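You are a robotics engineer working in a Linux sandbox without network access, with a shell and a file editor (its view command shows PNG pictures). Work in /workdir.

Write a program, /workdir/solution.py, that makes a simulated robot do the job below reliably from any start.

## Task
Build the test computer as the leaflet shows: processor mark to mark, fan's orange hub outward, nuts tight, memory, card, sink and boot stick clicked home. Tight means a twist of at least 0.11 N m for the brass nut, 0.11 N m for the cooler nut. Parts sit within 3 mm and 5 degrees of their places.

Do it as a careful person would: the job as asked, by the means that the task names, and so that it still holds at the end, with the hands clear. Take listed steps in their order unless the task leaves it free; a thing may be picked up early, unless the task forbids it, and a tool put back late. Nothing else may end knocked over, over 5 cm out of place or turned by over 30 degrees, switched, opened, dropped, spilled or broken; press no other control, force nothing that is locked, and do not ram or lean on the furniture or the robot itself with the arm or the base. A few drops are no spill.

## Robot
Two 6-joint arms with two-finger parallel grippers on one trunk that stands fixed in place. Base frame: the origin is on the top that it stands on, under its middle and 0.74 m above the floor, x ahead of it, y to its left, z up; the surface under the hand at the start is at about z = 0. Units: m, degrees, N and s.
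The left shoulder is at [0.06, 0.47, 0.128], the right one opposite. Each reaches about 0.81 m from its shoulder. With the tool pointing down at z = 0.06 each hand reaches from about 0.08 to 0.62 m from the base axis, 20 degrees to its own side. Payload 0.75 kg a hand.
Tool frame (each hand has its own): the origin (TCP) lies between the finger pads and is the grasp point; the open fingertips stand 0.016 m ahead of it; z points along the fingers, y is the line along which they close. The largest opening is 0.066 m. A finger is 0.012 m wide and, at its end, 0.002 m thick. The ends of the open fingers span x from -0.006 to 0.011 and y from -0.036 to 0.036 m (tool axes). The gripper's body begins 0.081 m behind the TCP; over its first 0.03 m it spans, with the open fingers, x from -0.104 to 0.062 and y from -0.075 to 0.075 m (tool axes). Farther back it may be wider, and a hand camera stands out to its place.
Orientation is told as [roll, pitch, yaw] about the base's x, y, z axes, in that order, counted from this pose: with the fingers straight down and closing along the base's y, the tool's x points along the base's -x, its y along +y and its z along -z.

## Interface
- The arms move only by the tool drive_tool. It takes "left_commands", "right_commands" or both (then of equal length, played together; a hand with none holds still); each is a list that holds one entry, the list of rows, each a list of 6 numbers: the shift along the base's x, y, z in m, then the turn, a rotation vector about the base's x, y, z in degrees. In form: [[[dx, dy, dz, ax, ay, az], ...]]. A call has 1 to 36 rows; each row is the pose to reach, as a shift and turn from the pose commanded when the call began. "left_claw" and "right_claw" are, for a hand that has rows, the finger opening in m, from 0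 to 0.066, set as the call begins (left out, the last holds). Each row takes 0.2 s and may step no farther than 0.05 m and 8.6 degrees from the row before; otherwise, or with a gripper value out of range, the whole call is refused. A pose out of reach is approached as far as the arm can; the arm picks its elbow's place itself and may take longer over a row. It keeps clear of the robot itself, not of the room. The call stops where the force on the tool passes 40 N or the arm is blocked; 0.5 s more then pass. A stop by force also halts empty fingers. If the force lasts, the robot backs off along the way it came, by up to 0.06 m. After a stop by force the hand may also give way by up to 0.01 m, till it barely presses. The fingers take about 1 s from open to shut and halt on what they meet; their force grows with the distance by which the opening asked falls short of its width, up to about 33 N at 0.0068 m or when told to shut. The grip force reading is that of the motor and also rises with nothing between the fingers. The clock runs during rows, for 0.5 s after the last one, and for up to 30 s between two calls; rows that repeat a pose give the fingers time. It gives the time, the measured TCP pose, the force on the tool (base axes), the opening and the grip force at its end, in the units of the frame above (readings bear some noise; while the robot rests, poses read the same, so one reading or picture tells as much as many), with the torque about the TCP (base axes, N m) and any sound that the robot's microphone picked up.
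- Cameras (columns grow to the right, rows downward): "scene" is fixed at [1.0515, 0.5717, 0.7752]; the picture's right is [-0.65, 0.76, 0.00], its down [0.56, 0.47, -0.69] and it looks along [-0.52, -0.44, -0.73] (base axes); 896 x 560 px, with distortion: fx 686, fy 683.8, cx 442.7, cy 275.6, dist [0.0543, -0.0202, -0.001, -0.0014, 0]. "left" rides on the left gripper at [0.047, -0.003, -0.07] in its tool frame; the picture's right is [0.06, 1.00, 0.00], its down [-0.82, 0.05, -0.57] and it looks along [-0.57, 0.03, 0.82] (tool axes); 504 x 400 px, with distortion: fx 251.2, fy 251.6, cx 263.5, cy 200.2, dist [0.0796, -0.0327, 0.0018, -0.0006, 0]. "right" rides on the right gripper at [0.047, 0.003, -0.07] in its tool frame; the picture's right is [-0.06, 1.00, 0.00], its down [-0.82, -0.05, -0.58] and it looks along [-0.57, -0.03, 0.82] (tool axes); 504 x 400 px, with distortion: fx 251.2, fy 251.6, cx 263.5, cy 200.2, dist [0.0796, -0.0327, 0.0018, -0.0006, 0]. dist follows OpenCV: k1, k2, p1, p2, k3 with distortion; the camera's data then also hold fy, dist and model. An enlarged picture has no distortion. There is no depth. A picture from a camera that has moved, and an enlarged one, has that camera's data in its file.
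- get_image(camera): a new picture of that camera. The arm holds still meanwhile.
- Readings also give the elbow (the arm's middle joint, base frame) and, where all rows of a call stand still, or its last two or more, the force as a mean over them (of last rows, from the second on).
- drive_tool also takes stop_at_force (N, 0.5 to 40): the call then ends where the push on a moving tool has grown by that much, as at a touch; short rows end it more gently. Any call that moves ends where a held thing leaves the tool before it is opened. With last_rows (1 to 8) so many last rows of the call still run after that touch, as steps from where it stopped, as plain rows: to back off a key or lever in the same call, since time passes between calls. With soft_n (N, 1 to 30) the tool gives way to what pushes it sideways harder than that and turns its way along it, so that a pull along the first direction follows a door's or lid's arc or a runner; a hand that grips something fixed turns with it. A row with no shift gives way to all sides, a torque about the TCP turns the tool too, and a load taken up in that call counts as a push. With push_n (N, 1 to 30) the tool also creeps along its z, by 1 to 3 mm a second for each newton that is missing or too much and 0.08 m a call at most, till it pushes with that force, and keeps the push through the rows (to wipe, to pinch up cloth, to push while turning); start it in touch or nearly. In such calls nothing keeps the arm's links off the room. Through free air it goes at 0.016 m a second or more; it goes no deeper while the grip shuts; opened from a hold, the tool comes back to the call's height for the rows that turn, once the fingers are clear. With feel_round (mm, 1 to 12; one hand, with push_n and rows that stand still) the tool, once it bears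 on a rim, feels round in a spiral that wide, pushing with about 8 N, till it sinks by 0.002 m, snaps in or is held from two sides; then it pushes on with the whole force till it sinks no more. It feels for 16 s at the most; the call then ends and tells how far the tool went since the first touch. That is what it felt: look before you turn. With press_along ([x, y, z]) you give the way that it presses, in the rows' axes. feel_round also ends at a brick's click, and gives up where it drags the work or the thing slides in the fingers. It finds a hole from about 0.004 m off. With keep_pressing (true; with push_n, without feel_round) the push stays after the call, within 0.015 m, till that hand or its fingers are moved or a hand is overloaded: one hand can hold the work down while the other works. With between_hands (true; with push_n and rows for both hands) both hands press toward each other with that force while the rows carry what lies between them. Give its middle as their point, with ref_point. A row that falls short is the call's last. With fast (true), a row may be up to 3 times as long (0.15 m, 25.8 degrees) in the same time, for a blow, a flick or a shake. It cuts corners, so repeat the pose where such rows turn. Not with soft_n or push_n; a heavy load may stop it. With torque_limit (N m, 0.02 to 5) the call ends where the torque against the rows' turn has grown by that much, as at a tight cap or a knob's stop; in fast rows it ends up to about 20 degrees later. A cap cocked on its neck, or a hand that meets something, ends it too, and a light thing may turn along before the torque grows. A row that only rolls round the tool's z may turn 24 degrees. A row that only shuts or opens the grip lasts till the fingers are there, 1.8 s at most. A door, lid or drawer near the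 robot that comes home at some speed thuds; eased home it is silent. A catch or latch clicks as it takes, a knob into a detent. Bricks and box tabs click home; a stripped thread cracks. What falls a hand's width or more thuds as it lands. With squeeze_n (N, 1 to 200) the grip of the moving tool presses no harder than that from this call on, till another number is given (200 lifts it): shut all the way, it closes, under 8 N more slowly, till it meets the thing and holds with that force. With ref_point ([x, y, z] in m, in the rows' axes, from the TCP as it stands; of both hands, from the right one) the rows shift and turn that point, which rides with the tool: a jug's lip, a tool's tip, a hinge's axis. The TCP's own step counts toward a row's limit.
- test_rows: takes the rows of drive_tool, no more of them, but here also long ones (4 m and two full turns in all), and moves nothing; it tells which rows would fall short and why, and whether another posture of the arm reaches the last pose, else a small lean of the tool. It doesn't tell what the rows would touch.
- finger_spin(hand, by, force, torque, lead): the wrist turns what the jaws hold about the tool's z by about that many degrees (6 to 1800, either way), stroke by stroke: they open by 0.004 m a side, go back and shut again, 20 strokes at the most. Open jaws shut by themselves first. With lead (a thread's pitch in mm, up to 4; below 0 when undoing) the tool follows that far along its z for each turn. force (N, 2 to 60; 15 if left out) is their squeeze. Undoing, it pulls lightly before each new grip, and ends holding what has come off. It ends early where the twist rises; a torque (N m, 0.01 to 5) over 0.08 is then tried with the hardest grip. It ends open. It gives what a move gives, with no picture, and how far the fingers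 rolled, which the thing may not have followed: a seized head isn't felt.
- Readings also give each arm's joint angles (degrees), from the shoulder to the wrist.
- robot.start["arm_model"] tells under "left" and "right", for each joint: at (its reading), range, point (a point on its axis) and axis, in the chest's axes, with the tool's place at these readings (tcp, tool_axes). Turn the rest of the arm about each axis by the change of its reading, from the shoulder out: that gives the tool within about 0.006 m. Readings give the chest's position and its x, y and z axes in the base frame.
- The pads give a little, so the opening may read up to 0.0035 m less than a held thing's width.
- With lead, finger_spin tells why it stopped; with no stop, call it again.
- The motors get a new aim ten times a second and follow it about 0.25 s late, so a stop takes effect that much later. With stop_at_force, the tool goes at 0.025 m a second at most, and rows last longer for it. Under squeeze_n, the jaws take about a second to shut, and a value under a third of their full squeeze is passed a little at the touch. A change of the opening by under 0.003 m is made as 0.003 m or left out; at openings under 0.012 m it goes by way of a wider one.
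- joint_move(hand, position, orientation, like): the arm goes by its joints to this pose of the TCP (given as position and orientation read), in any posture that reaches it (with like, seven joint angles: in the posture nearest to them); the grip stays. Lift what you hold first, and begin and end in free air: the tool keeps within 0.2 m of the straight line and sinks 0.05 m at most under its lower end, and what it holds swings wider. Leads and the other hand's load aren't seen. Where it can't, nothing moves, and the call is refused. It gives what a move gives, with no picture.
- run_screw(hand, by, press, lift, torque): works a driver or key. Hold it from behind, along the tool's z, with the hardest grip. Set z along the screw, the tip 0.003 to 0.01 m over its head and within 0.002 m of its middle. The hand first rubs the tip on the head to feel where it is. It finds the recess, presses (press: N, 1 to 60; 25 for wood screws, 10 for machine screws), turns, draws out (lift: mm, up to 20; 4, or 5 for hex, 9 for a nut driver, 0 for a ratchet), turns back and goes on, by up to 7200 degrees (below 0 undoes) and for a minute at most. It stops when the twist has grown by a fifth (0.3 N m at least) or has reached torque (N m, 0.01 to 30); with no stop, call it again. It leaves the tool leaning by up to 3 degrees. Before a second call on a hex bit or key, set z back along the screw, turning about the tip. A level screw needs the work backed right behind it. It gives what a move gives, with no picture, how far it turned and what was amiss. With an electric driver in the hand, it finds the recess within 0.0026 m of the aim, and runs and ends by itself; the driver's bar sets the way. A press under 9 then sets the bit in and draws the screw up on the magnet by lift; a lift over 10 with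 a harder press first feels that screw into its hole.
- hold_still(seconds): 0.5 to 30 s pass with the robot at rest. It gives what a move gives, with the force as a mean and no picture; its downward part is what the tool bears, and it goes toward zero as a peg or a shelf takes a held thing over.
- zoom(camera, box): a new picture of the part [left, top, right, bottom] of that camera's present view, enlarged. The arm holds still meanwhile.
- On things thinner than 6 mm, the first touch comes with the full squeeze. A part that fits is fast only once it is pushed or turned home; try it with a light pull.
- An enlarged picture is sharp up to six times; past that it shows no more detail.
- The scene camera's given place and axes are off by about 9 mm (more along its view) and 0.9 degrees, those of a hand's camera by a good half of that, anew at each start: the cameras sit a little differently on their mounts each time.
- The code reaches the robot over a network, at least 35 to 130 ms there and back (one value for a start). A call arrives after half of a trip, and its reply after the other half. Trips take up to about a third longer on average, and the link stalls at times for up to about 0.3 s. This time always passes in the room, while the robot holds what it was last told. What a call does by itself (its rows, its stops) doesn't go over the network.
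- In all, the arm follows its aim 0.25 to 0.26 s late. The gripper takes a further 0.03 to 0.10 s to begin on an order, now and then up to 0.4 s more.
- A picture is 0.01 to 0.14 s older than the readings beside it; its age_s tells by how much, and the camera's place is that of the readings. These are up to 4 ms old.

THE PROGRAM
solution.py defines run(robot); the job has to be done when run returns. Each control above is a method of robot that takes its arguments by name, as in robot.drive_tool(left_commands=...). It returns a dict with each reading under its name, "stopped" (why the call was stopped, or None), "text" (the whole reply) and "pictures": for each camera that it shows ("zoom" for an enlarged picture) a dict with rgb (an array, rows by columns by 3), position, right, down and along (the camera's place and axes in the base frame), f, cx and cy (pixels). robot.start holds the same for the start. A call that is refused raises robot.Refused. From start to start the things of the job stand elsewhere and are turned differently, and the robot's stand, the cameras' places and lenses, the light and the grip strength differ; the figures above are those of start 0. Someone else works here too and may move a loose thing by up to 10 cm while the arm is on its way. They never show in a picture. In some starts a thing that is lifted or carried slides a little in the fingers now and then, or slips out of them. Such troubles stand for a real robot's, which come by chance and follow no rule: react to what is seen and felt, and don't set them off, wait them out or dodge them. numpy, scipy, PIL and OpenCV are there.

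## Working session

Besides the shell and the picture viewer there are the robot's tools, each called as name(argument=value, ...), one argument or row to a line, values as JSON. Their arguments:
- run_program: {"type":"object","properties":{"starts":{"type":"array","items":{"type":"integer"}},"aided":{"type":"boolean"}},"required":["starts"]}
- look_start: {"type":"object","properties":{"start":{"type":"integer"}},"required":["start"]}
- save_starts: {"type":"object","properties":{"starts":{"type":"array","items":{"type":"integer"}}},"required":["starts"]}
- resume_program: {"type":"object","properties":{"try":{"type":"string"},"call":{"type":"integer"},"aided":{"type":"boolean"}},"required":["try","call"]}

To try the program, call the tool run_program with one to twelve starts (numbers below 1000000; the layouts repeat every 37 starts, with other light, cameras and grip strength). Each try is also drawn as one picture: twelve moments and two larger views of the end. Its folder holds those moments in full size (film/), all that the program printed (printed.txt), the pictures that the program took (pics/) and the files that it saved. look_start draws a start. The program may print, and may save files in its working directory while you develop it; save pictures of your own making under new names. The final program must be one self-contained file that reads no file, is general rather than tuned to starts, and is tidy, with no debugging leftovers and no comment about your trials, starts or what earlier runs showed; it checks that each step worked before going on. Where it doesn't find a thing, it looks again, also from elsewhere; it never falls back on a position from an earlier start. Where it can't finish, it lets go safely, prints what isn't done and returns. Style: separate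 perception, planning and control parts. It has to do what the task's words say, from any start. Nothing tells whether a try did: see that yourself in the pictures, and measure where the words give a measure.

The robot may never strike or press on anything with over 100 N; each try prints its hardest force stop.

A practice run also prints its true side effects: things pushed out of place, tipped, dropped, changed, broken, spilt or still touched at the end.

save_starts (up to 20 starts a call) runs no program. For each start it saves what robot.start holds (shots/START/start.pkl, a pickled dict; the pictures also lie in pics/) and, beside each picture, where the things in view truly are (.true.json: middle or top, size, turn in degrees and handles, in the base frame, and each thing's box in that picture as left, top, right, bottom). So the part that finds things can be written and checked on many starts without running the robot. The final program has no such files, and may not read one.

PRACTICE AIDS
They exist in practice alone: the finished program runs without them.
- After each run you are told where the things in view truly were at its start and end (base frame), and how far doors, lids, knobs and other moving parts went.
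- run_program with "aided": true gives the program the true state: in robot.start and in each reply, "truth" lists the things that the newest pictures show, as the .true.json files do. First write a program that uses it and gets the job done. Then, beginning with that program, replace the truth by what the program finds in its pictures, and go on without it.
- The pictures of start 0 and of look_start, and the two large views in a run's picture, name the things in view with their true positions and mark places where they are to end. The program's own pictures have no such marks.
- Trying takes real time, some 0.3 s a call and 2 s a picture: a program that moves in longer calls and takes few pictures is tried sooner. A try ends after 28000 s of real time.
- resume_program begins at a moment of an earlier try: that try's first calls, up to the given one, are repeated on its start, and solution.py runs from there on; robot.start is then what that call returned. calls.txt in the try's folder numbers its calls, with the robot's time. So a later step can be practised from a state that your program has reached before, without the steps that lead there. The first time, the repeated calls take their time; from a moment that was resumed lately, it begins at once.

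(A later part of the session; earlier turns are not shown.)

View /workdir/pics/t.png

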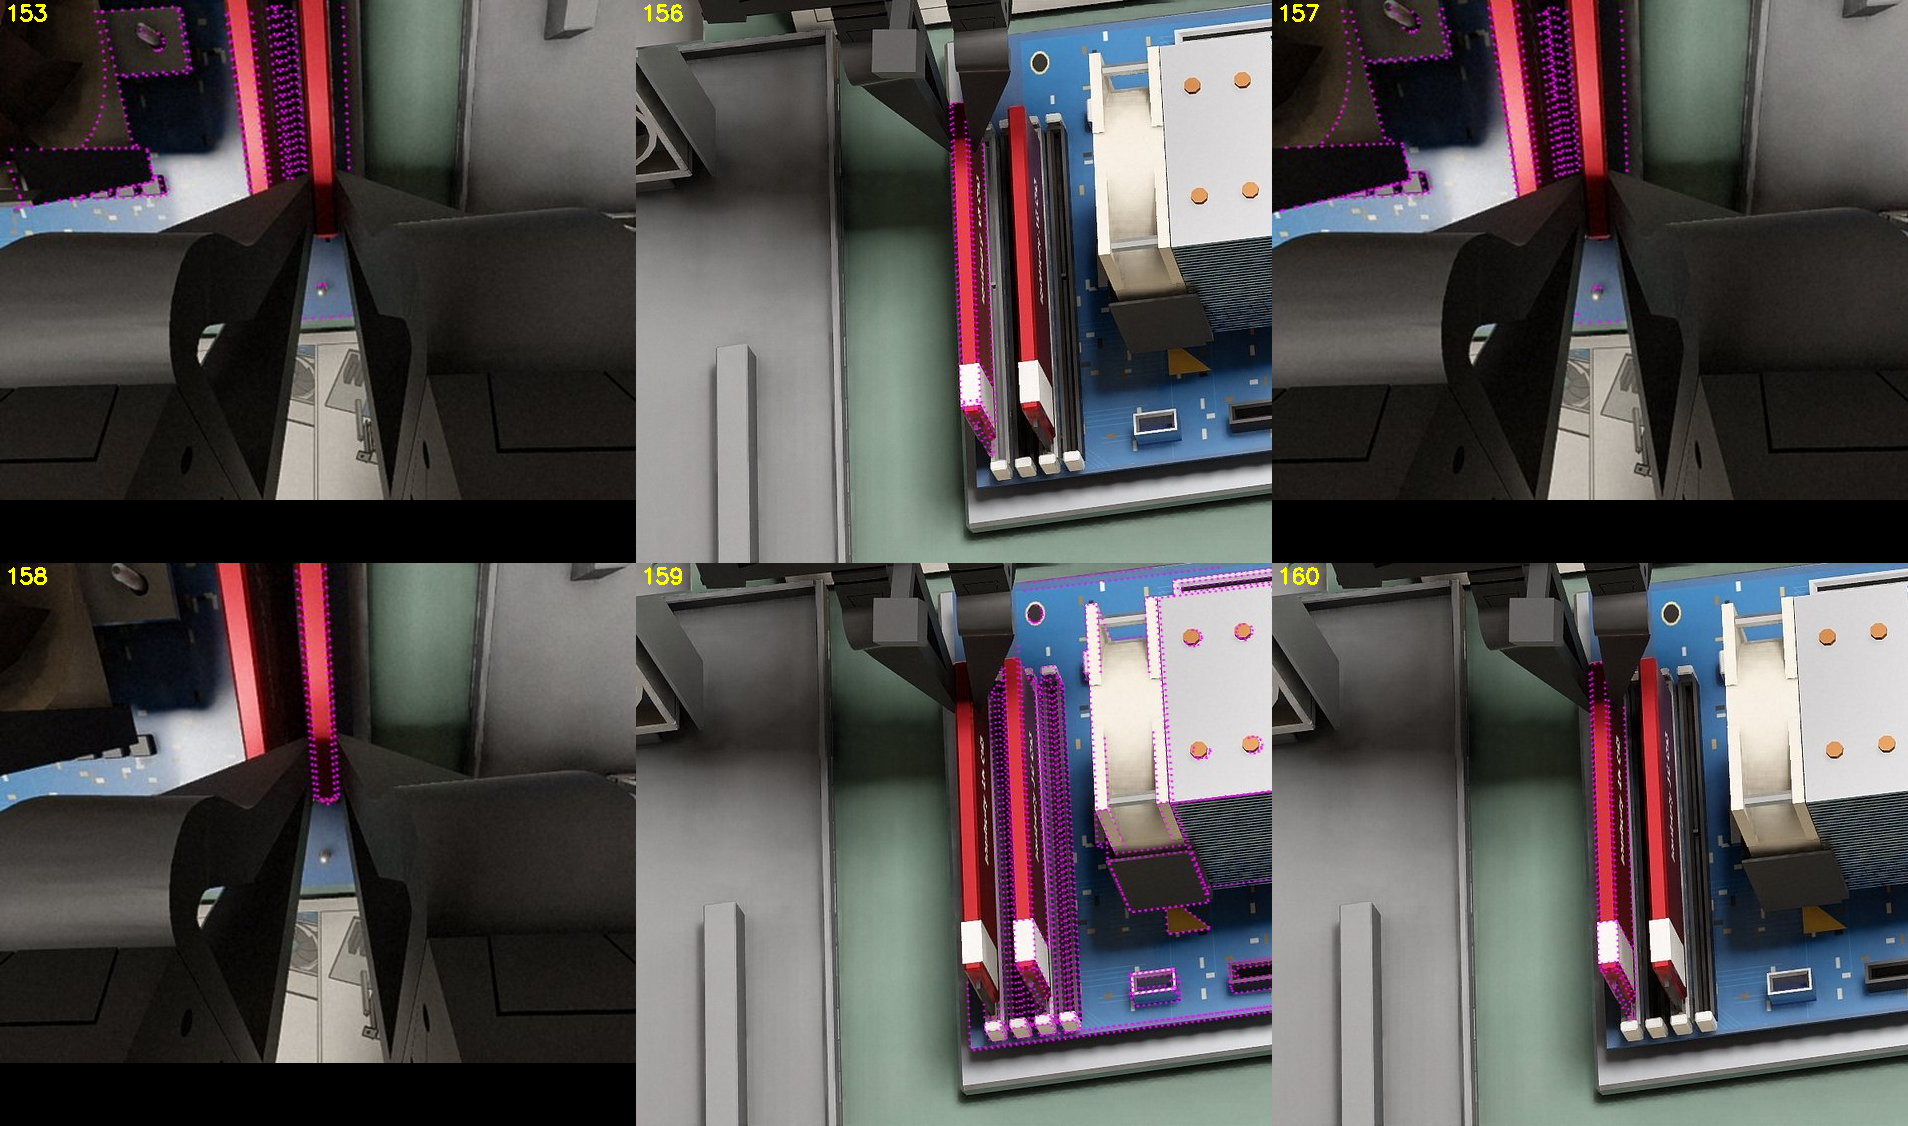

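```bash
cd /workdir; cat src/b_parts.py | sed -n 1,174p
```

```text
# ======================================================================================
# The kinds of part: how each may be gripped, how it may lie, and what it takes to seat it
# ======================================================================================


@dataclass
class Pinch:
    """Two opposite faces: their normal, distance, and the spots between them for the pads, best first (mm)."""
    axis: np.ndarray
    width: float
    spots: list
    sweep: float = 60

    def tools(self, inward):
        """Tool poses with their costs, leaning about the line between the pads by up to the sweep from a direction."""
        angles = [angle for angle in np.arange(-180, 180, 7.5) if abs(angle) <= self.sweep]
        for (*spot, cost), angle, side in product(self.spots, angles, (1, -1)):
            along, across = rot(self.axis * angle * DEG) @ inward, side * self.axis
            axes = np.c_[np.cross(across, along), across, along]
            yield pose(axes, np.array(spot) * MM - axes @ PAD), cost


@dataclass
class Grasps:
    """Tool poses in a part's frame, with the width gripped and a cost for each."""
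    tools: np.ndarray
    widths: np.ndarray
    costs: np.ndarray
    checked: dict = field(default_factory=dict)

    @staticmethod
    def listed(entries):
        """Grasps from a list of (tool, width, cost), without repeats."""
        found = {fingerprint(entry[0]): entry for entry in reversed(entries)}
        return Grasps(*map(np.array, zip(*found.values()))) if found else None

    def free(self, index, shape):
        """Whether the open hand keeps clear of the part itself."""
        if index not in self.checked:
            hand = hand_bodies(self.tools[index], opened(self.widths[index], 2.5 * MM))
            self.checked[index] = gap(skin(hand), [(shape, at())], MM) >= 0.15 * MM
        return self.checked[index]


@dataclass(eq=False)
class Kind:
    """Heights are in millimetres above the seat: of its mouth, of the part before it is fastened, and of letting go.
    Pinches serve while it is upright, holds when it has fallen. Of the turns that leave its outline as it is,
    alike ones give other ways to sit in the seat, twins differ in colour, and the same ones can't be told apart."""
    shape: Shape
    pinches: list
    holds: list
    mouth: float
    snug: float = 0.0
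    let_go: float = 0.0
    alike: list = field(default_factory=lambda: [at()])
    twins: list = field(default_factory=lambda: [at()])
    same: list = field(default_factory=lambda: [at()])
    clicks: bool = False
    screws: bool = False
    stands: bool = False
    focus: tuple = (0, 0, 0)
    crown: tuple = (0, 0)
    aside: tuple = (0, 0, 0)
    weight: float = 0.1
    play: float = 0.0

    @cached_property
    def middle(self):
        return (self.shape.low + self.shape.high) / 2

    @cached_property
    def size(self):
        return np.linalg.norm(self.shape.high - self.shape.low) / 2

    @cached_property
    def attitudes(self):
        """The ways in which it stands or lies steadily on a level top, as far as their outlines differ."""
        found = {}
        for tip, yaw in product((0 * X, 90 * X, -90 * X, 90 * Y, -90 * Y, 180 * X), range(0, 360, 15)):
            turned = at(yaw=yaw) @ pose(rot(tip * DEG))
            looks = (pose((turned @ a @ b @ c)[:3, :3]) for a, b, c in product(self.alike, self.twins, self.same))
            extent = np.abs(pose(rot(tip * DEG))[:3, :3]) @ (self.shape.high - self.shape.low)
            if extent[:2].min() > 0.24 * extent[2]:
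                found.setdefault(min(map(fingerprint, looks)), turned[:3, :3])
        return sorted(found.values(), key=lambda axes: -round(axes[2, 2]))

    @cached_property
    def grasps(self):
        found = []
        for pinch in self.pinches:
            inward = -Z if abs(pinch.axis[2]) < 0.5 else X
            for tool, cost in pinch.tools(inward):
                found += [(turn @ tool, pinch.width * MM, cost) for turn in self.alike]
        return Grasps.listed(found)

    def righted(self, place):
        """The most upright of the poses that can't be told from a given one."""
        return max((place @ turn for turn in self.same), key=lambda each: 10 * each[2, 2] + np.trace(each))

    def lying_grasps(self, place):
        """Grasps from above on a part that lies any way: deep enough to reach its faces, yet clear of what it lies on."""
        found = []
        for hold, turn in product(self.holds, self.alike):
            down = -(place @ turn)[2, :3]
            if abs(hold.axis @ down) > 0.8:
                continue
            floor = (self.shape.skin @ down).max()
            for tool, cost in hold.tools(unit(down - hold.axis * (hold.axis @ down))):
                lowest = (carry(tool, TIP) @ down).max() + abs(hold.axis @ down) * hold.width * MM / 2
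                for lift in max(lowest - floor + 0.8 * MM, 0) + np.array([0, 2.5 * MM]):
                    if lift * (tool[:3, 2] @ down) < 4.9 * MM and lift * abs(tool[:3, 0] @ down) < 3 * MM:
                        found.append((turn @ shift(-lift * down) @ tool, hold.width * MM, cost + 4 + lift / MM))
        return Grasps.listed(found)


def fingerprint(matrix):
    return np.round(matrix[:3] * [99.7, 99.7, 99.7, 1997]).astype(int).tobytes()


def turns(count, axis=Z, centre=(0, 0, 0)):
    return [turn_about(axis * 2 * np.pi * index / count, np.array(centre) * MM) for index in range(count)]


def grid(xs, ys, zs, middle=(0, 0), cost=0.0):
    """Spots for the pads: the worse the farther from the middle, and each level a little worse than the one before."""
    return [(x, y, z, cost + np.hypot(x - middle[0], y - middle[1]) / 15 + 0.4 * rank)
            for x, y, (rank, z) in product(xs, ys, enumerate(zs))]


def nut_kind(colour):
    return Kind(nut(colour), [Pinch(Y, 15.7, grid([0], [0], (8, 9.5, 12)))],
                [Pinch(Y, 15.7, grid([0], [0], [7.9])), Pinch(Z, 12.9, grid([0], [0], [6.45]))],
                mouth=7.2, snug=4.2, alike=turns(24), stands=True, screws=True)


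BOARD = Kind(board(), [Pinch(Y, 44.5, grid([3.4], [0], (4.8, 5.6, 6.4), (3.4, 0)), 45),
                       Pinch(X, 44.5, grid([20], [16.6], (4.8, 5.6, 6.4), (20, 0)), 45)], [], mouth=9, weight=3)
BRASS_NUT, COOLER_NUT = nut_kind(BRASS), nut_kind(GUNMETAL)
COIN = Kind(coin(), [Pinch(X, 3.2, grid([0], [0], (15, 17, 19)), 0)], [Pinch(Y, 20, grid([0], [0], [10]))],
            mouth=8.4, alike=turns(24, X, (0, 0, 10)), play=4.5)
SINK = Kind(sink(), [Pinch(X, 24, grid([0], (0, -9, 9), (9, 12))), Pinch(Y, 36, grid([0], [0], (9, 12)))],
            [Pinch(axis, width, grid([0], [0], [8.5])) for axis, width in ((X, 24), (Y, 36), (Z, 17))],
            mouth=3.5, snug=1.1, alike=turns(2), clicks=True, stands=True)
PROCESSOR = Kind(processor(), [Pinch(axis, 35, grid([0], [0], (5.6, 6.3, 7, 7.6)), 40) for axis in (X, Y)],
                 [Pinch(axis, 35, grid([0], [0], [2.3])) for axis in (X, Y)], mouth=2, twins=turns(4), stands=True)
CONTACT_FRAME = Kind(
    contact_frame(),
    [Pinch(Y, 56, grid((0, -18, 18), [0], (5, 5.8, 6.6))), Pinch(X, 56, grid([0], (0, -18, 18), (5, 5.8, 6.6))),
     Pinch(Y, 5.45, grid([0], (25.3, -25.3), (5, 5.8, 6.6))), Pinch(X, 5.45, grid((25.3, -25.3), [0], (5, 5.8, 6.6)))],
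    [Pinch(Y, 5.45, grid((0, -15, 15), (25.3, -25.3), [3.25])), Pinch(X, 5.45, grid((25.3, -25.3), (0, -15, 15), [3.25])),
     Pinch(Z, 6.5, grid((25.3, -25.3), (25.3, 0, -25.3), [3.25]) + grid([0], (25.3, -25.3), [3.25]))],
    mouth=4.7, same=[a @ b for a, b in product(turns(4), turns(2, X, (0, 0, 3.25)))], stands=True)
COOLER = Kind(cooler(), [Pinch(Y, 40, grid((0, -22, 22), [0], (92, 99)), 100)],
              [Pinch(Y, 40, grid((-28, 28), [0], (80, 95))), Pinch(X, 18.2, grid([0], (-50, 50), [9.5])),
               Pinch(X, 35.6, grid([0], (-12, 12), [4]))], mouth=10, weight=3, stands=True)
FAN = Kind(fan(), [Pinch(Y, 25, grid([0], [0], [77]) + grid((-30, 30), [0], [74]), 100)],
           [Pinch(Y, 25, grid((-35, 0, 35), [0], (75, 5)) + grid((-35, 35), [0], [40]))],
           mouth=45, let_go=10, twins=turns(2), same=turns(4, Y, (0, 0, 40)), weight=1, aside=(0, -6, 0), stands=True)
MEMORY = Kind(memory(), [Pinch(Y, 6.6, grid((0, -15, 15, -30, 30, -50, 52), [0], (29, 34)), 100)],
              [Pinch(Y, 6.6, grid((0, -25, 25, -52, 52), [0], (30, 17))), Pinch(Z, 40, grid((0, -20, 20, -40, 40), [0], [20]))],
              mouth=4.5, snug=0.7, twins=turns(2), clicks=True, weight=0.3)
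CARD_TAB = Pinch(Z, 1.6, grid([14], [111], [111.2]))
CARD = Kind(card(), [Pinch(X, 30.8, grid([14.6], (0, -20, 20, -45, 45), [92], (14.6, 0))
                           + grid([14.6], (0, -20, 20), (76, 62), (14.6, 0), 2), 100)],
            [Pinch(X, 30.8, grid([14.6], (0, -35, 35, -70, 80), (95, 22), (14.6, 0)) + grid([14.6], (-70, 80), [58], (14.6, 0)))],
            mouth=8.2, snug=1.6, clicks=True, focus=(7, 55, 55), crown=(4, 0), weight=3)
BOOT_STICK = Kind(boot_stick(), [Pinch(X, 9.1, grid([0], (0, -5, 5), (36, 41, 31, 26, 21)), 90),
                                 Pinch(Y, 18, grid([0], [0], (36, 41, 22)), 90)],
                  [Pinch(axis, width, grid([0], [0], (28, 38, 18))) for axis, width in ((X, 9.1), (Y, 18))],
                  mouth=7.6, snug=4, same=turns(2), clicks=True)
DRIVE = Kind(drive(), [Pinch(Y, 9.7, grid((0, -20, 20), [0], [88]), 100)],
             [Pinch(Y, 9.7, grid((-28, 0, 28), [0], (92, 8)) + grid((-28, 28), [0], [50]))],
             mouth=31, same=turns(2), weight=0.6)
```

```bash
cd /workdir; sed -n 1,400p src/g_planning.py
```

```text
# ======================================================================================
# Planning: which hand takes a part how, and by which way the arm goes
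# ======================================================================================

USABLE_STRETCH = 0.597
TAKING, LEAVING = 3 * MM, 2.5 * MM
BOARD_SPOTS = ((-54, 25, 0), (-54, -5, 0), (-54, 55, 0), (-54, 80, 0), (60, 12, 0), (-10, -66, 0), (-15, 60, 0))
PEDESTALS = ((5, 101.8, 31), (-12, 101.8, 31), (22, 101.8, 31))
PULLS = np.array([[-30, -21, 0], [-31, 17, 0]]) * MM
ASIDE_XS, ASIDE_YS = (-230, -175, -60, 40), (170, 300, 400, 500)
PLATE_SPOTS = ((-25, 125, 12), (-70, 135, 12), (-20, 105, 12))


class Trouble(Exception):
    """A step didn't work out."""


class NoRoute(Trouble):
    """No grasp brings a part from where it is to its seat."""


def posture_cost(arm, tools):
    """How awkward tool poses are for an arm; infinite where it can't take them."""
    joints, stretch = arm.joints_for(tools)
    cost = 0.09 / np.maximum(FULL_STRETCH + 0.005 - stretch, 0.001) + 0.5 * (joints[..., 3] / (90 * DEG)) ** 2
    cost += (np.maximum(38 * DEG - joints[..., 4], 0) / (12 * DEG)) ** 2 + 0.3 * (joints[..., 5] / (150 * DEG)) ** 4
    return np.where((stretch < USABLE_STRETCH) & ((joints > JOINT_LOW) & (joints < JOINT_HIGH)).all(axis=-1), cost, np.inf)


def lean_cost(tools):
    """Hands and cameras that look straight down work best."""
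    sight = 0.82 * tools[..., 2, 2] - 0.57 * tools[..., 2, 0]
    lean, slant = (np.arccos(np.clip(-cosine, -1, 1)) for cosine in (tools[..., 2, 2], sight))
    return (lean / (30 * DEG)) ** 2 + 0.5 * (slant / (60 * DEG)) ** 2


def closeness_cost(bodies, obstacles, least, ample):
    free = gap(skin(bodies), obstacles, ample)
    if free < max(0.5 * least - 1.2 * MM, -0.2 * MM):
        return np.inf
    return 2 * ((ample - free) / (ample - least)) ** 2 + 2 * max(least - free, 0) / MM


def hand_cost(tool, opening, obstacles, leeway=0.0):
    """How cramped a hand is among obstacles, if the fingertips want some more leeway; infinite where it touches one."""
    bodies = hand_bodies(tool, opening)
    cost = closeness_cost(bodies[2:], obstacles, 2 * MM, 12 * MM)
    return cost if cost == np.inf else cost + 0.5 * closeness_cost(bodies[:2], obstacles, 0.3 * MM + leeway, 2.5 * MM + leeway)


def repeat_cost(arm, tools):
    """Tool poses like those that an arm has tried in vain are shunned, the more so the oftener it has."""
    count = sum((np.linalg.norm(tools[..., :3, 3] - tried[:3, 3], axis=-1) < 8 * MM)
                & (np.abs(tools[..., :3, 1] @ tried[:3, 1]) > 0.94) for tried in arm.tried)
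    return np.maximum(2 * count - 1, 0) ** 2


def link_cost(arm, tool, obstacles):
    """How close an arm's links come to the obstacles other than the first, which is the table."""
    return closeness_cost(list(zip(LINKS, arm.links_at(arm.joints_for(tool)[0]))), obstacles[1:], 10 * MM, 30 * MM)


@dataclass
class Stance:
    """An arm with a grasp on a part that stands at a place."""
    arm: Arm
    grasp: np.ndarray
    width: float
    place: np.ndarray
    cost: float

    @property
    def tool(self):
        return self.place @ self.grasp


def roomy_opening(world, part, stance, tools=None):
    """A comfortable opening for fingers in a stance, or as near to it as the things round them allow."""
    obstacles = world.obstacles([part]) + [(part.shape, stance.place)]
    for margin in np.array([7, 5.5, 4]) * MM:
        opening = opened(stance.width, margin + 2.5 * MM)
        hands = [body for tool in ([stance.tool] if tools is None else tools)
                 for height in (0, 0.012) for body in hand_bodies(raised(height)(tool), opening)]
        if gap(skin(hands), obstacles, MM) > 0.15 * MM:
            return opened(stance.width, margin)
    return opened(stance.width, TAKING)


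def pivot_cost(kind, places, tools):
    """How hard a part's weight tries to swing it about the line between the pads."""
    lever = places[..., :3, :3] @ kind.middle + places[..., :3, 3] - tools[..., :3, :3] @ PAD - tools[..., :3, 3]
    return (kind.weight * (np.cross(lever, Z) * tools[..., :3, 1]).sum(axis=-1) / 0.03) ** 2


class Access:
    """What each of some grasps costs one arm, at the best of some places of the part and through moves from there."""

    def __init__(self, arm, kind, grasps, places, moves, obstacles, margin):
        self.arm, self.kind, self.grasps, self.places = arm, kind, grasps, np.array(places)
        self.obstacles, self.margin, self.known = obstacles, margin, {}
        self.tools = np.array([[move(place) @ grasps.tools for move in moves] for place in places])
        self.rough = posture_cost(arm, self.tools).max(axis=1) + lean_cost(self.tools[:, 0])
        self.rough += pivot_cost(kind, self.places[:, None], self.tools[:, 0]) + grasps.costs / 2
        self.rough += repeat_cost(arm, self.tools[:, 0])
        self.leeway = 1.6 * MM if kind.screws and margin == TAKING else 0.0

    @property
    def least(self):
        return self.rough.min(axis=0)

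    def only(self, place):
        result = copy(self)
        result.places, result.tools, result.rough = (each[[place]] for each in (self.places, self.tools, self.rough))
        return result

    def crowding(self, place, index):
        tools = self.tools[place, :, index]
        key = fingerprint(tools[0])
            opening = opened(self.grasps.widths[index], self.margin)
            cost = 0.0 if self.grasps.free(index, self.kind.shape) else np.inf
            for tool in tools:
                cost = cost if cost == np.inf else max(cost, hand_cost(tool, opening, self.obstacles, self.leeway))
            if cost < np.inf:
                shut = hand_bodies(tools[0], self.grasps.widths[index])[:2]
                cost = max(cost, 0.5 * closeness_cost(shut, self.obstacles, 0.3 * MM, 2.5 * MM))
                cost += link_cost(self.arm, tools[0], self.obstacles)
            self.known[key] = cost

    def stance(self, index):
        best, cost = 0, np.inf
        for place in np.argsort(self.rough[:, index]):
            if self.rough[place, index] >= cost:
                break
            total = self.rough[place, index] + self.crowding(place, index)
            if total < cost:
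                best, cost = place, total
        return Stance(self.arm, self.grasps.tools[index], self.grasps.widths[index], self.places[best], cost)


class Anyhow:
    """Stands in for an Access where an arm only holds a part for a while, so that its grasp has to suit no place."""

    def __init__(self, arm, kind, obstacles):
        self.arm, self.kind, self.grasps, self.obstacles = arm, kind, kind.grasps, obstacles
        self.least = kind.grasps.costs / 2

    def stance(self, index):
        cost = self.least[index] if self.grasps.free(index, self.kind.shape) else np.inf
        return Stance(self.arm, self.grasps.tools[index], self.grasps.widths[index], None, cost)


@dataclass
class Route:
    """A part's way to its seat: stances for taking and leaving it in turn. Hands may meet in the air."""
    stances: list
    extra: float = 0.0
    in_air: bool = False

    @property
    def cost(self):
        return sum(stance.cost for stance in self.stances) + self.extra


NO_ROUTE = Route([], 60.0)


def cheaper(*routes):
    return min(routes, key=lambda route: route.cost)


def direct_route(take, leave, best):
    """One grasp that serves at both ends, if that beats the best route so far."""
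    first = take.least
    bounds = first + leave.least
    for rank, index in enumerate(np.argsort(bounds)):
        if bounds[index] >= best.cost * (0.92 - rank / 1500 if best.stances else 1):
            break
        end = leave.stance(index)
        if end.cost + first[index] < best.cost:
            best = cheaper(best, Route([take.stance(index), end]))
    return best


def set_down_route(take, drop, lift, leave, best, extra=3.0):
    """The part is set down at one of the places that drop and lift share, and taken anew."""
    second = (lift.rough + leave.least).min(axis=1)
    bounds = (take.least + drop.rough).min(axis=1) + second + extra
    for rank, place in enumerate(np.argsort(bounds)[:30]):
        if bounds[place] >= (0.85 - 0.02 * rank * bool(best.stances)) * best.cost:
            break
        there = direct_route(take, drop.only(place), Route([], best.cost - second[place] - extra))
        if there.stances:
            onward = direct_route(lift.only(place), leave, Route([], best.cost - there.cost - extra))
            if onward.stances:
                best = Route(there.stances + onward.stances, extra)
    return best


def backed(tool, distance):
    return tool @ shift(-Z * distance)


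def clash_cost(shape, giving, taking):
    """How close two hands come to each other as one takes a part over and the other draws back."""
    cost = 0.0
    for backs in ((0, 0), (0, 0.018), (0.018, 0), (0, 0.04), (0.04, 0)):
        first, second = (hand_bodies(backed(stance.grasp, back), opened(stance.width, margin))
                         for stance, back, margin in zip((giving, taking), backs, (LEAVING, TAKING)))
        if gap(skin(first + second, 2), [(shape, at())], MM) < MM:
            return np.inf
        cost = max(cost, closeness_cost(first[2:], second, 7 * MM, 20 * MM) + closeness_cost(first[:2], second, 3 * MM, 10 * MM))
        if cost == np.inf:
            break
    return cost


def meeting(world, kind, giving, taking, obstacles):
    """Stances of the two hands at the best place in the air for passing a part."""
    across = unit(giving.grasp[:3, 2] - taking.grasp[:3, 2])
    middle = (giving.grasp[:3, 3] + taking.grasp[:3, 3]) / 2
    ahead = -Y * giving.arm.side
    lined = Rotation.align_vectors([ahead], [across])[0].as_matrix()
    turns = [rot(Z * yaw * DEG) @ rot(X * tip * DEG) @ rot(ahead * roll * DEG) @ lined
             for yaw, tip, roll in product((-20, 0, 20), (-25, 0, 25), range(0, 360, 20))]
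    spots = list(product((0.34, 0.42), (-0.08, 0, 0.08), (0.23, 0.29)))
    places = world.stand.pose @ np.array([shift(spot) @ pose(turn) @ shift(-middle) for spot in spots for turn in turns])
    costs = np.zeros((2, len(places)))
    for cost, stance in zip(costs, (giving, taking)):
        tools = places @ stance.grasp
        cost += np.maximum(posture_cost(stance.arm, tools), posture_cost(stance.arm, backed(tools, 0.05)))
        cost += 0.05 * lean_cost(tools) + pivot_cost(kind, places, tools)
    for index in np.argsort(costs.sum(axis=0))[:25]:
        if costs[:, index].sum() == np.inf:
            break
        pair = [Stance(stance.arm, stance.grasp, stance.width, places[index], cost)
                for stance, cost in zip((giving, taking), costs[:, index])]
        left, right = (stance.arm.bodies(stance.arm.joints_for(stance.tool)[0]) for stance in pair)
        moving = skin(left + right + [(kind.shape, places[index])], 3)
        if min(gap(moving, obstacles, 0.03), gap(skin(left[-2:], 2), right, 0.03), gap(skin(right[-2:], 2), left, 0.03)) >= 0.03:
            return pair
    return None


def air_route(world, take, leave, best, extra=3.0):
    """The part passes from one hand to the other in the air."""
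    def apart(point):
        ends = [access.grasps.tools[:, :3] @ np.r_[point, 1] for access in (take, leave)]
        return np.linalg.norm(ends[0][:, None] - ends[1][None], axis=2)

    palms = apart(-0.1 * Z)
    crossed = np.abs(take.grasps.tools[:, :3, 1] @ leave.grasps.tools[:, :3, 1].T) < 0.2
    crossed &= take.grasps.tools[:, :3, 2] @ leave.grasps.tools[:, :3, 2].T < -0.5
    extras = extra + (np.maximum(0.16 - palms, 0) / 0.03) ** 2
    extras = np.where((palms > 0.1) & (crossed | (apart(PAD) > 0.009)), extras, np.inf)
    least, stances, effort = (take.least, leave.least), ({}, {}), 0
    bounds = least[0][:, None] + least[1][None] + extras + 3
    while bounds.min() < best.cost - 0.5 and effort < (400 if best.stances else 1500):
        pair = np.unravel_index(bounds.argmin(), bounds.shape)
        fresh = [side for side in (0, 1) if pair[side] not in stances[side]]
        if fresh:
            side, index = fresh[0], pair[fresh[0]]
            stances[side][index] = (take, leave)[side].stance(index)
            (bounds, bounds.T)[side][index] += stances[side][index].cost - least[side][index]
            effort += 0.2
            continue
        bounds[pair], giving, taking = np.inf, stances[0][pair[0]], stances[1][pair[1]]
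        route = Route([giving, taking], extras[pair] + clash_cost(take.kind.shape, giving, taking), True)
        effort += 1
        if route.cost + 3 < best.cost - 0.5:
            meet = meeting(world, take.kind, giving, taking, leave.obstacles)
            effort += 15
            if meet:
                route.stances[1:1] = meet
                best = cheaper(best, route)
    return best


def relay_route(world, take, leave):
    """The other hand holds the part for a while, so that the first one can take it anew."""
    helper = Anyhow(world.other(take.arm), take.kind, leave.obstacles)
    for _ in range(4):
        onward = air_route(world, helper, leave, NO_ROUTE)
        if not onward.stances:
            break
        unlike = np.abs(helper.grasps.tools - onward.stances[0].grasp)
        chosen = copy(helper)
        chosen.least = np.where(unlike.max(axis=(1, 2)) == 0, helper.least, np.inf)
        there = air_route(world, take, chosen, NO_ROUTE)
        if there.stances:
            return Route(there.stances + onward.stances[1:], there.extra + onward.extra, True)
        helper.least = np.where((unlike[:, :3, 3].max(axis=1) < 6 * MM) & (unlike.max(axis=(1, 2)) < 0.4), np.inf, helper.least)
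    return NO_ROUTE


def stands_firm(relief, shape, place):
    """Whether a shape is borne on all sides of its middle, even if it is set down a little off."""
    foot = shape.skin[shape.skin[:, 2] < 0.3 * MM] @ place[:3, :3].T
    reaches = foot @ np.array([rot(Z * turn * DEG)[0] for turn in range(0, 360, 30)]).T
    borne = [relief.under(place[:3, 3] + foot + 3 * MM * slip) > place[2, 3] - MM for slip in (X, -X, Y, -Y)]
    return all(each.any() and reaches[each].max(axis=0).min() > 3.5 * MM for each in borne)


def parking_places(world, part, obstacles):
    """Free places on the board and on the frame's plate where a part may stand for a while; for the card, on its end."""
    if part.kind is CARD:
        on_end = pose(rot(X * 90 * DEG), -Z * part.shape.low[1]) @ shift(-part.kind.middle * [1, 0, 1])
        places = [at(x, y, TRAY_FLOOR, yaw) @ on_end for x, y, yaw in product((-20, 30, 80), (-260, -320, -380), range(0, 360, 30))]
        return [place for place in places if gap(carry(place, part.shape.skin) + 9 * MM * Z, obstacles, 8 * MM) >= 8 * MM]
    bases = [world.frame.pose @ at(*spot) for spot in PLATE_SPOTS]
    if world.board.parent is world.frame:
        spots = BOARD_SPOTS + (PEDESTALS if part.shape.high[2] < 0.02 else ())
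        spots += tuple(product((-45, -10, 55), (-66, -35, 20, 50, 68), [0])) if part.kind.screws else ()
        bases += [world.board.pose @ at(*spot) for spot in spots]
    if world.cooler.parent is world.board and part.kind.screws:
        bases.append(world.cooler.pose @ at(z=106.1))
    places = [base @ at(yaw=yaw) for base in bases for yaw in np.arange(0, 360 / len(part.kind.alike), 15)]
    points, relief = part.shape.skin[::len(part.shape.skin) // 500 + 1], Relief(obstacles, BENCH_LOW, BENCH_HIGH)
    return [place for place in places if gap(carry(place, points) + 2.5 * MM * Z, obstacles, 2.4 * MM) >= 2.4 * MM
            and stands_firm(relief, part.shape, place)]


def held_grasp(world, part):
    return Grasps(inverse(part.local)[None], np.array([world.holder(part).opening + MM]), np.zeros(1), {0: True})


def takings(world, part, grasps, obstacles):
    """Each arm's access to a part where it lies. The fingers may cant one that has play in its holder."""
    cants = (0, -part.kind.play, part.kind.play) if part.kind.play and not part.moved else (0,)
    places = [part.pose @ turn_about(Y * cant * DEG, 3.5 * MM * Z) for cant in cants]
    takes = [Access(arm, part.kind, grasps, places, [raised(0), raised(0.03)], obstacles, TAKING) for arm in world.arms.values()]
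    for take in takes:
        take.rough[1:] += 2
    return takes


def plan_route(world, part, seat):
    """The easiest way to bring a part from where it lies, or from the hand that has it, to its seat."""
    kind, obstacles, holder = part.kind, world.obstacles(world.family(part)), world.holder(part)
    parking = cache(lambda: parking_places(world, part, obstacles) if kind.stands or kind is CARD else [])

    def leaving(arm, grasps):
        moves = [raised(kind.let_go * MM), raised((kind.mouth + 10) * MM)]
        return Access(arm, kind, grasps, [seat.pose @ turn for turn in kind.alike], moves, obstacles, LEAVING)

    def better(best, takes):
        for take in takes:
            best = direct_route(take, leaves[take.arm] if take.grasps is kind.grasps else leaving(take.arm, take.grasps), best)
        for take, leave in sorted(product(takes, leaves.values()), key=lambda pair: pair[0].least.min() + pair[1].least.min()):
            least = take.least.min() + leave.least.min()
            if least + 7 < best.cost and parking():
                drop = Access(take.arm, kind, take.grasps, parking(), [raised(0)], obstacles, LEAVING)
                lift = Access(leave.arm, kind, leave.grasps, parking(), [raised(0)], obstacles, TAKING)
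                best = set_down_route(take, drop, lift, leave, best)
            if take.arm is not leave.arm and least + 9 < best.cost:
                best = air_route(world, take, leave, best, 6.0 if kind.stands else 3.0)
        return best

    leaves = {arm: leaving(arm, kind.grasps) for arm in world.arms.values()}
    if holder:
        takes = [Access(holder, kind, held_grasp(world, part), [part.pose], [raised(0)], [], 0)]
        takes[0].rough[:] = 0
    else:
        takes = takings(world, part, kind.grasps, obstacles)
    best = better(NO_ROUTE, takes)
    lying = not holder and part.moved and best.cost > 25 and kind.lying_grasps(part.pose)
    if lying:
        takes = takings(world, part, lying, obstacles) + takes
        best = better(best, takes[:2])
    for take in takes:
        if best.cost > 45 and take.least.min() + leaves[take.arm].least.min() < 30:
            best = cheaper(best, relay_route(world, take, leaves[take.arm]))
    if not best.stances:
        raise NoRoute(f"no way to bring the {part.name} to its place")
    return best


def plan_stroke(world, nut, seat):
    """The best long clockwise stroke about a seated nut: the stance where it starts, and its angle."""
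    step, count = 7.5, 48
    every, obstacles = nut.kind.grasps, world.obstacles([nut])
    chosen = (every.tools[:, 1, 1] > 0.999) & (every.costs < 0.5)
    grasps = Grasps(every.tools[chosen], every.widths[chosen], every.costs[chosen])
    places = [seat.pose @ at(yaw=-step * index) for index in range(count)]
    runs = (np.arange(count)[:, None] + np.arange(25)) % count

    def best_run(costs, jumps):
        worst = np.maximum.accumulate(np.maximum(costs[runs[:, 1:]], costs[:, None]) + jumps[runs[:, :-1]], axis=1)
        scores = worst + 330 / (step * np.arange(1, 25))
        first, length = np.unravel_index(scores.argmin(), scores.shape)
        return scores.min(), first, step * (length + 1) * DEG

    options = []
    for arm in world.arms.values():
        access = Access(arm, nut.kind, grasps, places, [raised(0)], obstacles, LEAVING)
        joints = arm.joints_for(access.tools[:, 0])[0]
        jumps = np.where(np.abs(np.roll(joints, -1, axis=0) - joints).max(axis=2) > 25 * DEG, np.inf, 0)
        options += [(best_run(access.rough[:, index], jumps[:, index])[0], access, index, jumps[:, index])
                    for index in range(len(grasps.tools))]
```

```bash
cd /workdir; sed -n 400,600p src/g_planning.py
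```

```text
                    for index in range(len(grasps.tools))]
    best, angle = Stance(None, None, 0, None, np.inf), 0
    for bound, access, index, jumps in sorted(options, key=lambda option: option[0]):
        if bound >= best.cost:
            break
        costs = [cost + access.crowding(place, index) if cost < best.cost else np.inf
                 for place, cost in enumerate(access.rough[:, index])]
        score, first, length = best_run(np.array(costs), jumps)
        if score < best.cost:
            best, angle = Stance(access.arm, grasps.tools[index], grasps.widths[index], places[first], score), length
    if best.arm is None:
        raise Trouble(f"no room to turn the {nut.name}")
    return best, angle


def best_stance(accesses):
    best = Stance(None, None, 0, None, np.inf)
    for access in accesses:
        bounds = access.least
        for index in np.argsort(bounds):
            if bounds[index] >= best.cost:
                break
            best = min(best, access.stance(index), key=lambda stance: stance.cost)
    if best.arm is None:
        raise Trouble("no room for the hand")
    return best


def stance_at(world, tools, width, place, moves, obstacles, margin):
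    """The best of some tool poses, given relative to a place, for either arm."""
    grasps = Grasps(np.array(tools), np.full(len(tools), width), np.zeros(len(tools)), dict.fromkeys(range(len(tools)), True))
    weightless = replace(COIN, weight=0)
    return best_stance(Access(arm, weightless, grasps, [place], moves, obstacles, margin) for arm in world.arms.values())


def hand_axes(leans):
    """Orientations of a hand that closes along a level line."""
    return [rot(Z * yaw * DEG) @ rot(Y * lean * DEG) @ DOWN for yaw, lean in product(range(0, 360, 15), leans)]


def plan_press(world, part):
    """The stance in which the tips of the shut fingers touch the top of a seated part."""
    crown = np.r_[np.array(part.kind.crown) * MM, 0]
    crown[2] = part.shape.top_near(crown[:2])
    tools = [pose(axes, crown - (TIP @ axes.T)[(TIP @ axes[2]).argmin()]) for axes in hand_axes(np.arange(-45, 46, 10))]
    return stance_at(world, tools, 0, part.pose, [raised(-2 * MM), raised(0.02)], world.obstacles([part]), 0)


def plan_drag(world):
    """How to pull the frame a little nearer to the arms by a standoff: a stance and the move, or None."""
    x, y = carry(inverse(world.stand.pose), world.frame.pose[:3, 3])[:2]
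    if x < 0.43:
        return None
    obstacles = world.obstacles([world.frame]) + [(Shape(world.frame.shape.solids[1:3]), world.frame.pose)]
    for index in (0, 1) if y > 0.015 else (1, 0):
        standoff, move = np.array(STANDOFFS[index]) * MM, PULLS[index] * min((x - 0.41) / 0.033, 1)
        tools = [pose(axes, np.r_[standoff, 0.0205] - axes @ PAD) for axes in hand_axes(np.arange(-40, 41, 10))]
        with suppress(Trouble):
            return stance_at(world, tools, 8.5 * MM, world.frame.pose, [raised(0), partial(np.dot, shift(move))],
                             obstacles, 2 * TAKING), move
    return None


@dataclass
class Swing:
    """A way to turn a part that lies flat about one of its edges: the tool's poses, and the part's before and after."""
    arm: Arm
    tools: np.ndarray
    before: np.ndarray
    after: np.ndarray
    cost: float


def lies_flat(part):
    """Whether a part that is too broad for the fingers lies on its broad side."""
    return part.kind in (FAN, CARD, DRIVE) and abs(part.pose[2, (part.shape.high - part.shape.low).argmin()]) > 0.8


def best_swing(world, part, swings, opening):
    """Of some swings, the one that is easiest for its arm and leaves the hand the most room."""
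    obstacles, best = world.obstacles([part]), None
    for swing in swings:
        smooth = np.abs(np.diff(swing.arm.joints_for(swing.tools)[0], axis=0)).max() < 30 * DEG
        swing.cost += posture_cost(swing.arm, swing.tools).max() if smooth else np.inf
    for swing in sorted(swings, key=lambda swing: swing.cost):
        if swing.cost >= (best.cost if best else 60):
            break
        swing.cost += max(hand_cost(tool, opening, obstacles) + link_cost(swing.arm, tool, obstacles) for tool in swing.tools[::3])
        swing.cost += hand_cost(swing.tools[0], opening, [part.body])
        best = swing if swing.cost < (best.cost if best else 60) else best
    if best is None:
        raise Trouble(f"no room to raise the {part.name}")
    return best


def plan_rearing(world, card):
    """Lift the card by the tab of its bracket until it stands on its far end. At first the pads slip round on the tab."""
    place, swings = card.pose, []
    spin, angles = unit(np.cross(place[:3, 1], Z)), np.linspace(0, np.arccos(place[2, 1]), 13)
    hinge = min(carry(place, np.array([[0, -80, 58], [30, -80, 58]]) * MM), key=lambda corner: corner[2])
    places = [turn_about(spin * angle, hinge) @ place for angle in angles]
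    for arm, (grasp, _), slip in product(world.arms.values(), CARD_TAB.tools(-X * np.sign(place[2, 0])), (35, 50, 65)):
        tools = [turn_about(-spin * min(angle, slip * DEG), carry(each @ grasp, PAD)) @ each @ grasp
                 for angle, each in zip(angles, places)]
        swings.append(Swing(arm, np.array(tools), place, places[-1], slip / 20 + max(lean_cost(np.array(tools))) / 2))
    return best_swing(world, card, swings, NARROWEST)


def plan_tipping(world, part):
    """Push a slab's narrow face forward and up with the shut fingertips until the slab stands on the opposite one."""
    place, half, swings = part.pose, (part.shape.high - part.shape.low) / 2, []
    thin, loose = half.argmin(), world.obstacles([part, world.table])
    up, relief = place[:3, thin] * np.sign(place[2, thin]), Relief(world.bodies([part]), BENCH_LOW, BENCH_HIGH)
    for axis, sign in product({0, 1, 2} - {thin}, (1, -1)):
        ahead = sign * place[:3, axis]
        hinge, touch = part.middle + ahead * half[axis] - up * half[thin], part.middle - ahead * half[axis] + 0.35 * up * half[thin]
        level, angles = unit(ahead * [1, 1, 0]), np.linspace(0, np.arccos(-ahead[2]), 16)
        moves = [shift(level * 8 * MM * min(angle / (25 * DEG), 1)) @ turn_about(np.cross(up, ahead) * angle, hinge) for angle in angles]
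        tips = [touch - 6 * MM * level] + [carry(move, touch + 2 * MM * ahead) for move in moves]
        after = moves[-1] @ place
        foot = carry(after, part.shape.skin)
        ground = relief.under(foot[foot[:, 2] < foot[:, 2].min() + 2 * MM] + 4 * MM * np.array([[level], [-level]]))
        cost = 40 * half[axis] + 6 * (np.ptp(ground) > 2 * MM) + 3 * angles[-1]
        cost += 30 * ((foot[:, :2] < BENCH_LOW) | (foot[:, :2] > BENCH_HIGH)).any()
        cost += 20 * any(gap(carry(move @ place, part.shape.skin), loose, 4 * MM) < 4 * MM for move in moves[5::5])
        for arm, lean, roll in product(world.arms.values(), (25, 35, 45, 55), range(0, 360, 90)):
            along = rot(np.cross(level, Z) * lean * DEG) @ -Z
            across = rot(along * roll * DEG) @ np.cross(level, Z)
            axes = np.c_[np.cross(across, along), across, along]
            tools = [pose(axes, tip - axes @ TIP[(TIP @ axes.T @ level).argmax()] if roll % 180 == 0 else tip - axes @ TIP.mean(axis=0))
                     for tip in tips]
            swings.append(Swing(arm, np.array(tools), place, after, cost + abs(lean - 45) / 10 + 2 * (roll % 180 == 0)))
    return best_swing(world, part, swings, 0)


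def plan_wiggle(world, arm, nut):
    """Tool poses that twist and rock a gripped nut off a thin wall, on which it may be wedged."""
    tool, foot, obstacles = arm.tool.pose, nut.pose[:3, 3], world.obstacles([nut, world.table])

    def cost(turn):
        turned = raised(3 * MM)(turn_about(turn, foot) @ tool)
        return posture_cost(arm, turned) + hand_cost(turned, arm.opening, obstacles) - 9 * np.linalg.norm(turn)

    turns = [min((axis * sign * angle * DEG for angle in (35, 20, 10)), key=cost)
             for axis, sign in product((tool[:3, 2], tool[:3, 0], tool[:3, 1]), (1, -1))]
    return np.array([raised(1.5 * MM * (index + 1))(turn_about(turn, foot) @ tool) for index, turn in enumerate(turns + [0 * Z])])


def plan_pick(world, part):
    """A stance for taking a part up at all."""
    obstacles = world.obstacles([part])
    return best_stance(take for grasps in (part.kind.grasps, part.kind.lying_grasps(part.pose)) if grasps
                       for take in takings(world, part, grasps, obstacles))


def plan_aside(world, part):
    """A stance for leaving a held part in its holder, or else on a free spot of the table, as upright as may be."""
    arm, obstacles = world.holder(part), world.obstacles(world.family(part))
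    choices = [[part.holder]] if part.holder is not None else []
    for _, attitudes in groupby(part.kind.attitudes, lambda axes: round(axes[2, 2])):
        places = [at(x, y * arm.side, yaw=yaw) @ pose(axes, -Z * (part.shape.corners @ axes[2]).min())
                  for axes in attitudes for x, y, yaw in product(ASIDE_XS, ASIDE_YS, (0, 120, 240))
                  if x > -200 or y < 350]
        choices.append([place for place in places
                        if gap(carry(place, part.shape.skin[::4]) + 9 * MM * Z, obstacles, 8 * MM) >= 8 * MM])
    for places in filter(None, choices):
        stance = Access(arm, part.kind, held_grasp(world, part), places, [raised(0), raised(0.03)], obstacles, LEAVING).stance(0)
        if stance.cost < 30:
            return stance
    raise Trouble(f"no place to put the {part.name} down")


def raised(height):
    return lambda place: shift(Z * height) @ place


def line(arm, start, end, step=15 * MM):
    """Joint angles along a straight line of the tool, without its start."""
    move, turn = difference(start, end)
    count = int(max(np.linalg.norm(move) / step, np.linalg.norm(turn) / (5 * DEG))) + 1
    tools = np.array([between(start, end, (index + 1) / count) for index in range(count)])
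    return list(np.clip(arm.joints_for(tools)[0], JOINT_LOW - 4 * DEG, JOINT_HIGH + 4 * DEG))


def stride(start, end):
    """A length for the way between two sets of joint angles, in which turns of the tool count too."""
    move, turn = difference(posture(start).tool, posture(end).tool)
    return max(np.linalg.norm(move), 0.32 * np.linalg.norm(turn), 0.2 * np.abs(end - start).max())


def paced(waypoints, longest, shortest):
    """Points along a path in joint space, closer together near its ends, with their distance from the nearer end."""
    fine = [waypoints[0]]
    for start, end in zip(waypoints, waypoints[1:]):
        count = int(np.abs(end - start).max() / (8 * DEG)) + 1
        fine += [start + (end - start) * (index + 1) / count for index in range(count)]
    marks = np.cumsum([0] + [stride(start, end) + 1e-9 for start, end in zip(fine, fine[1:])])
    spots = [0.0]
    while spots[-1] < marks[-1]:
        spots.append(spots[-1] + min(longest, shortest + 0.6 * spots[-1], shortest + 0.4 * (marks[-1] - spots[-1])))
    spots = np.array(spots[1:]) * marks[-1] / spots[-1]
```

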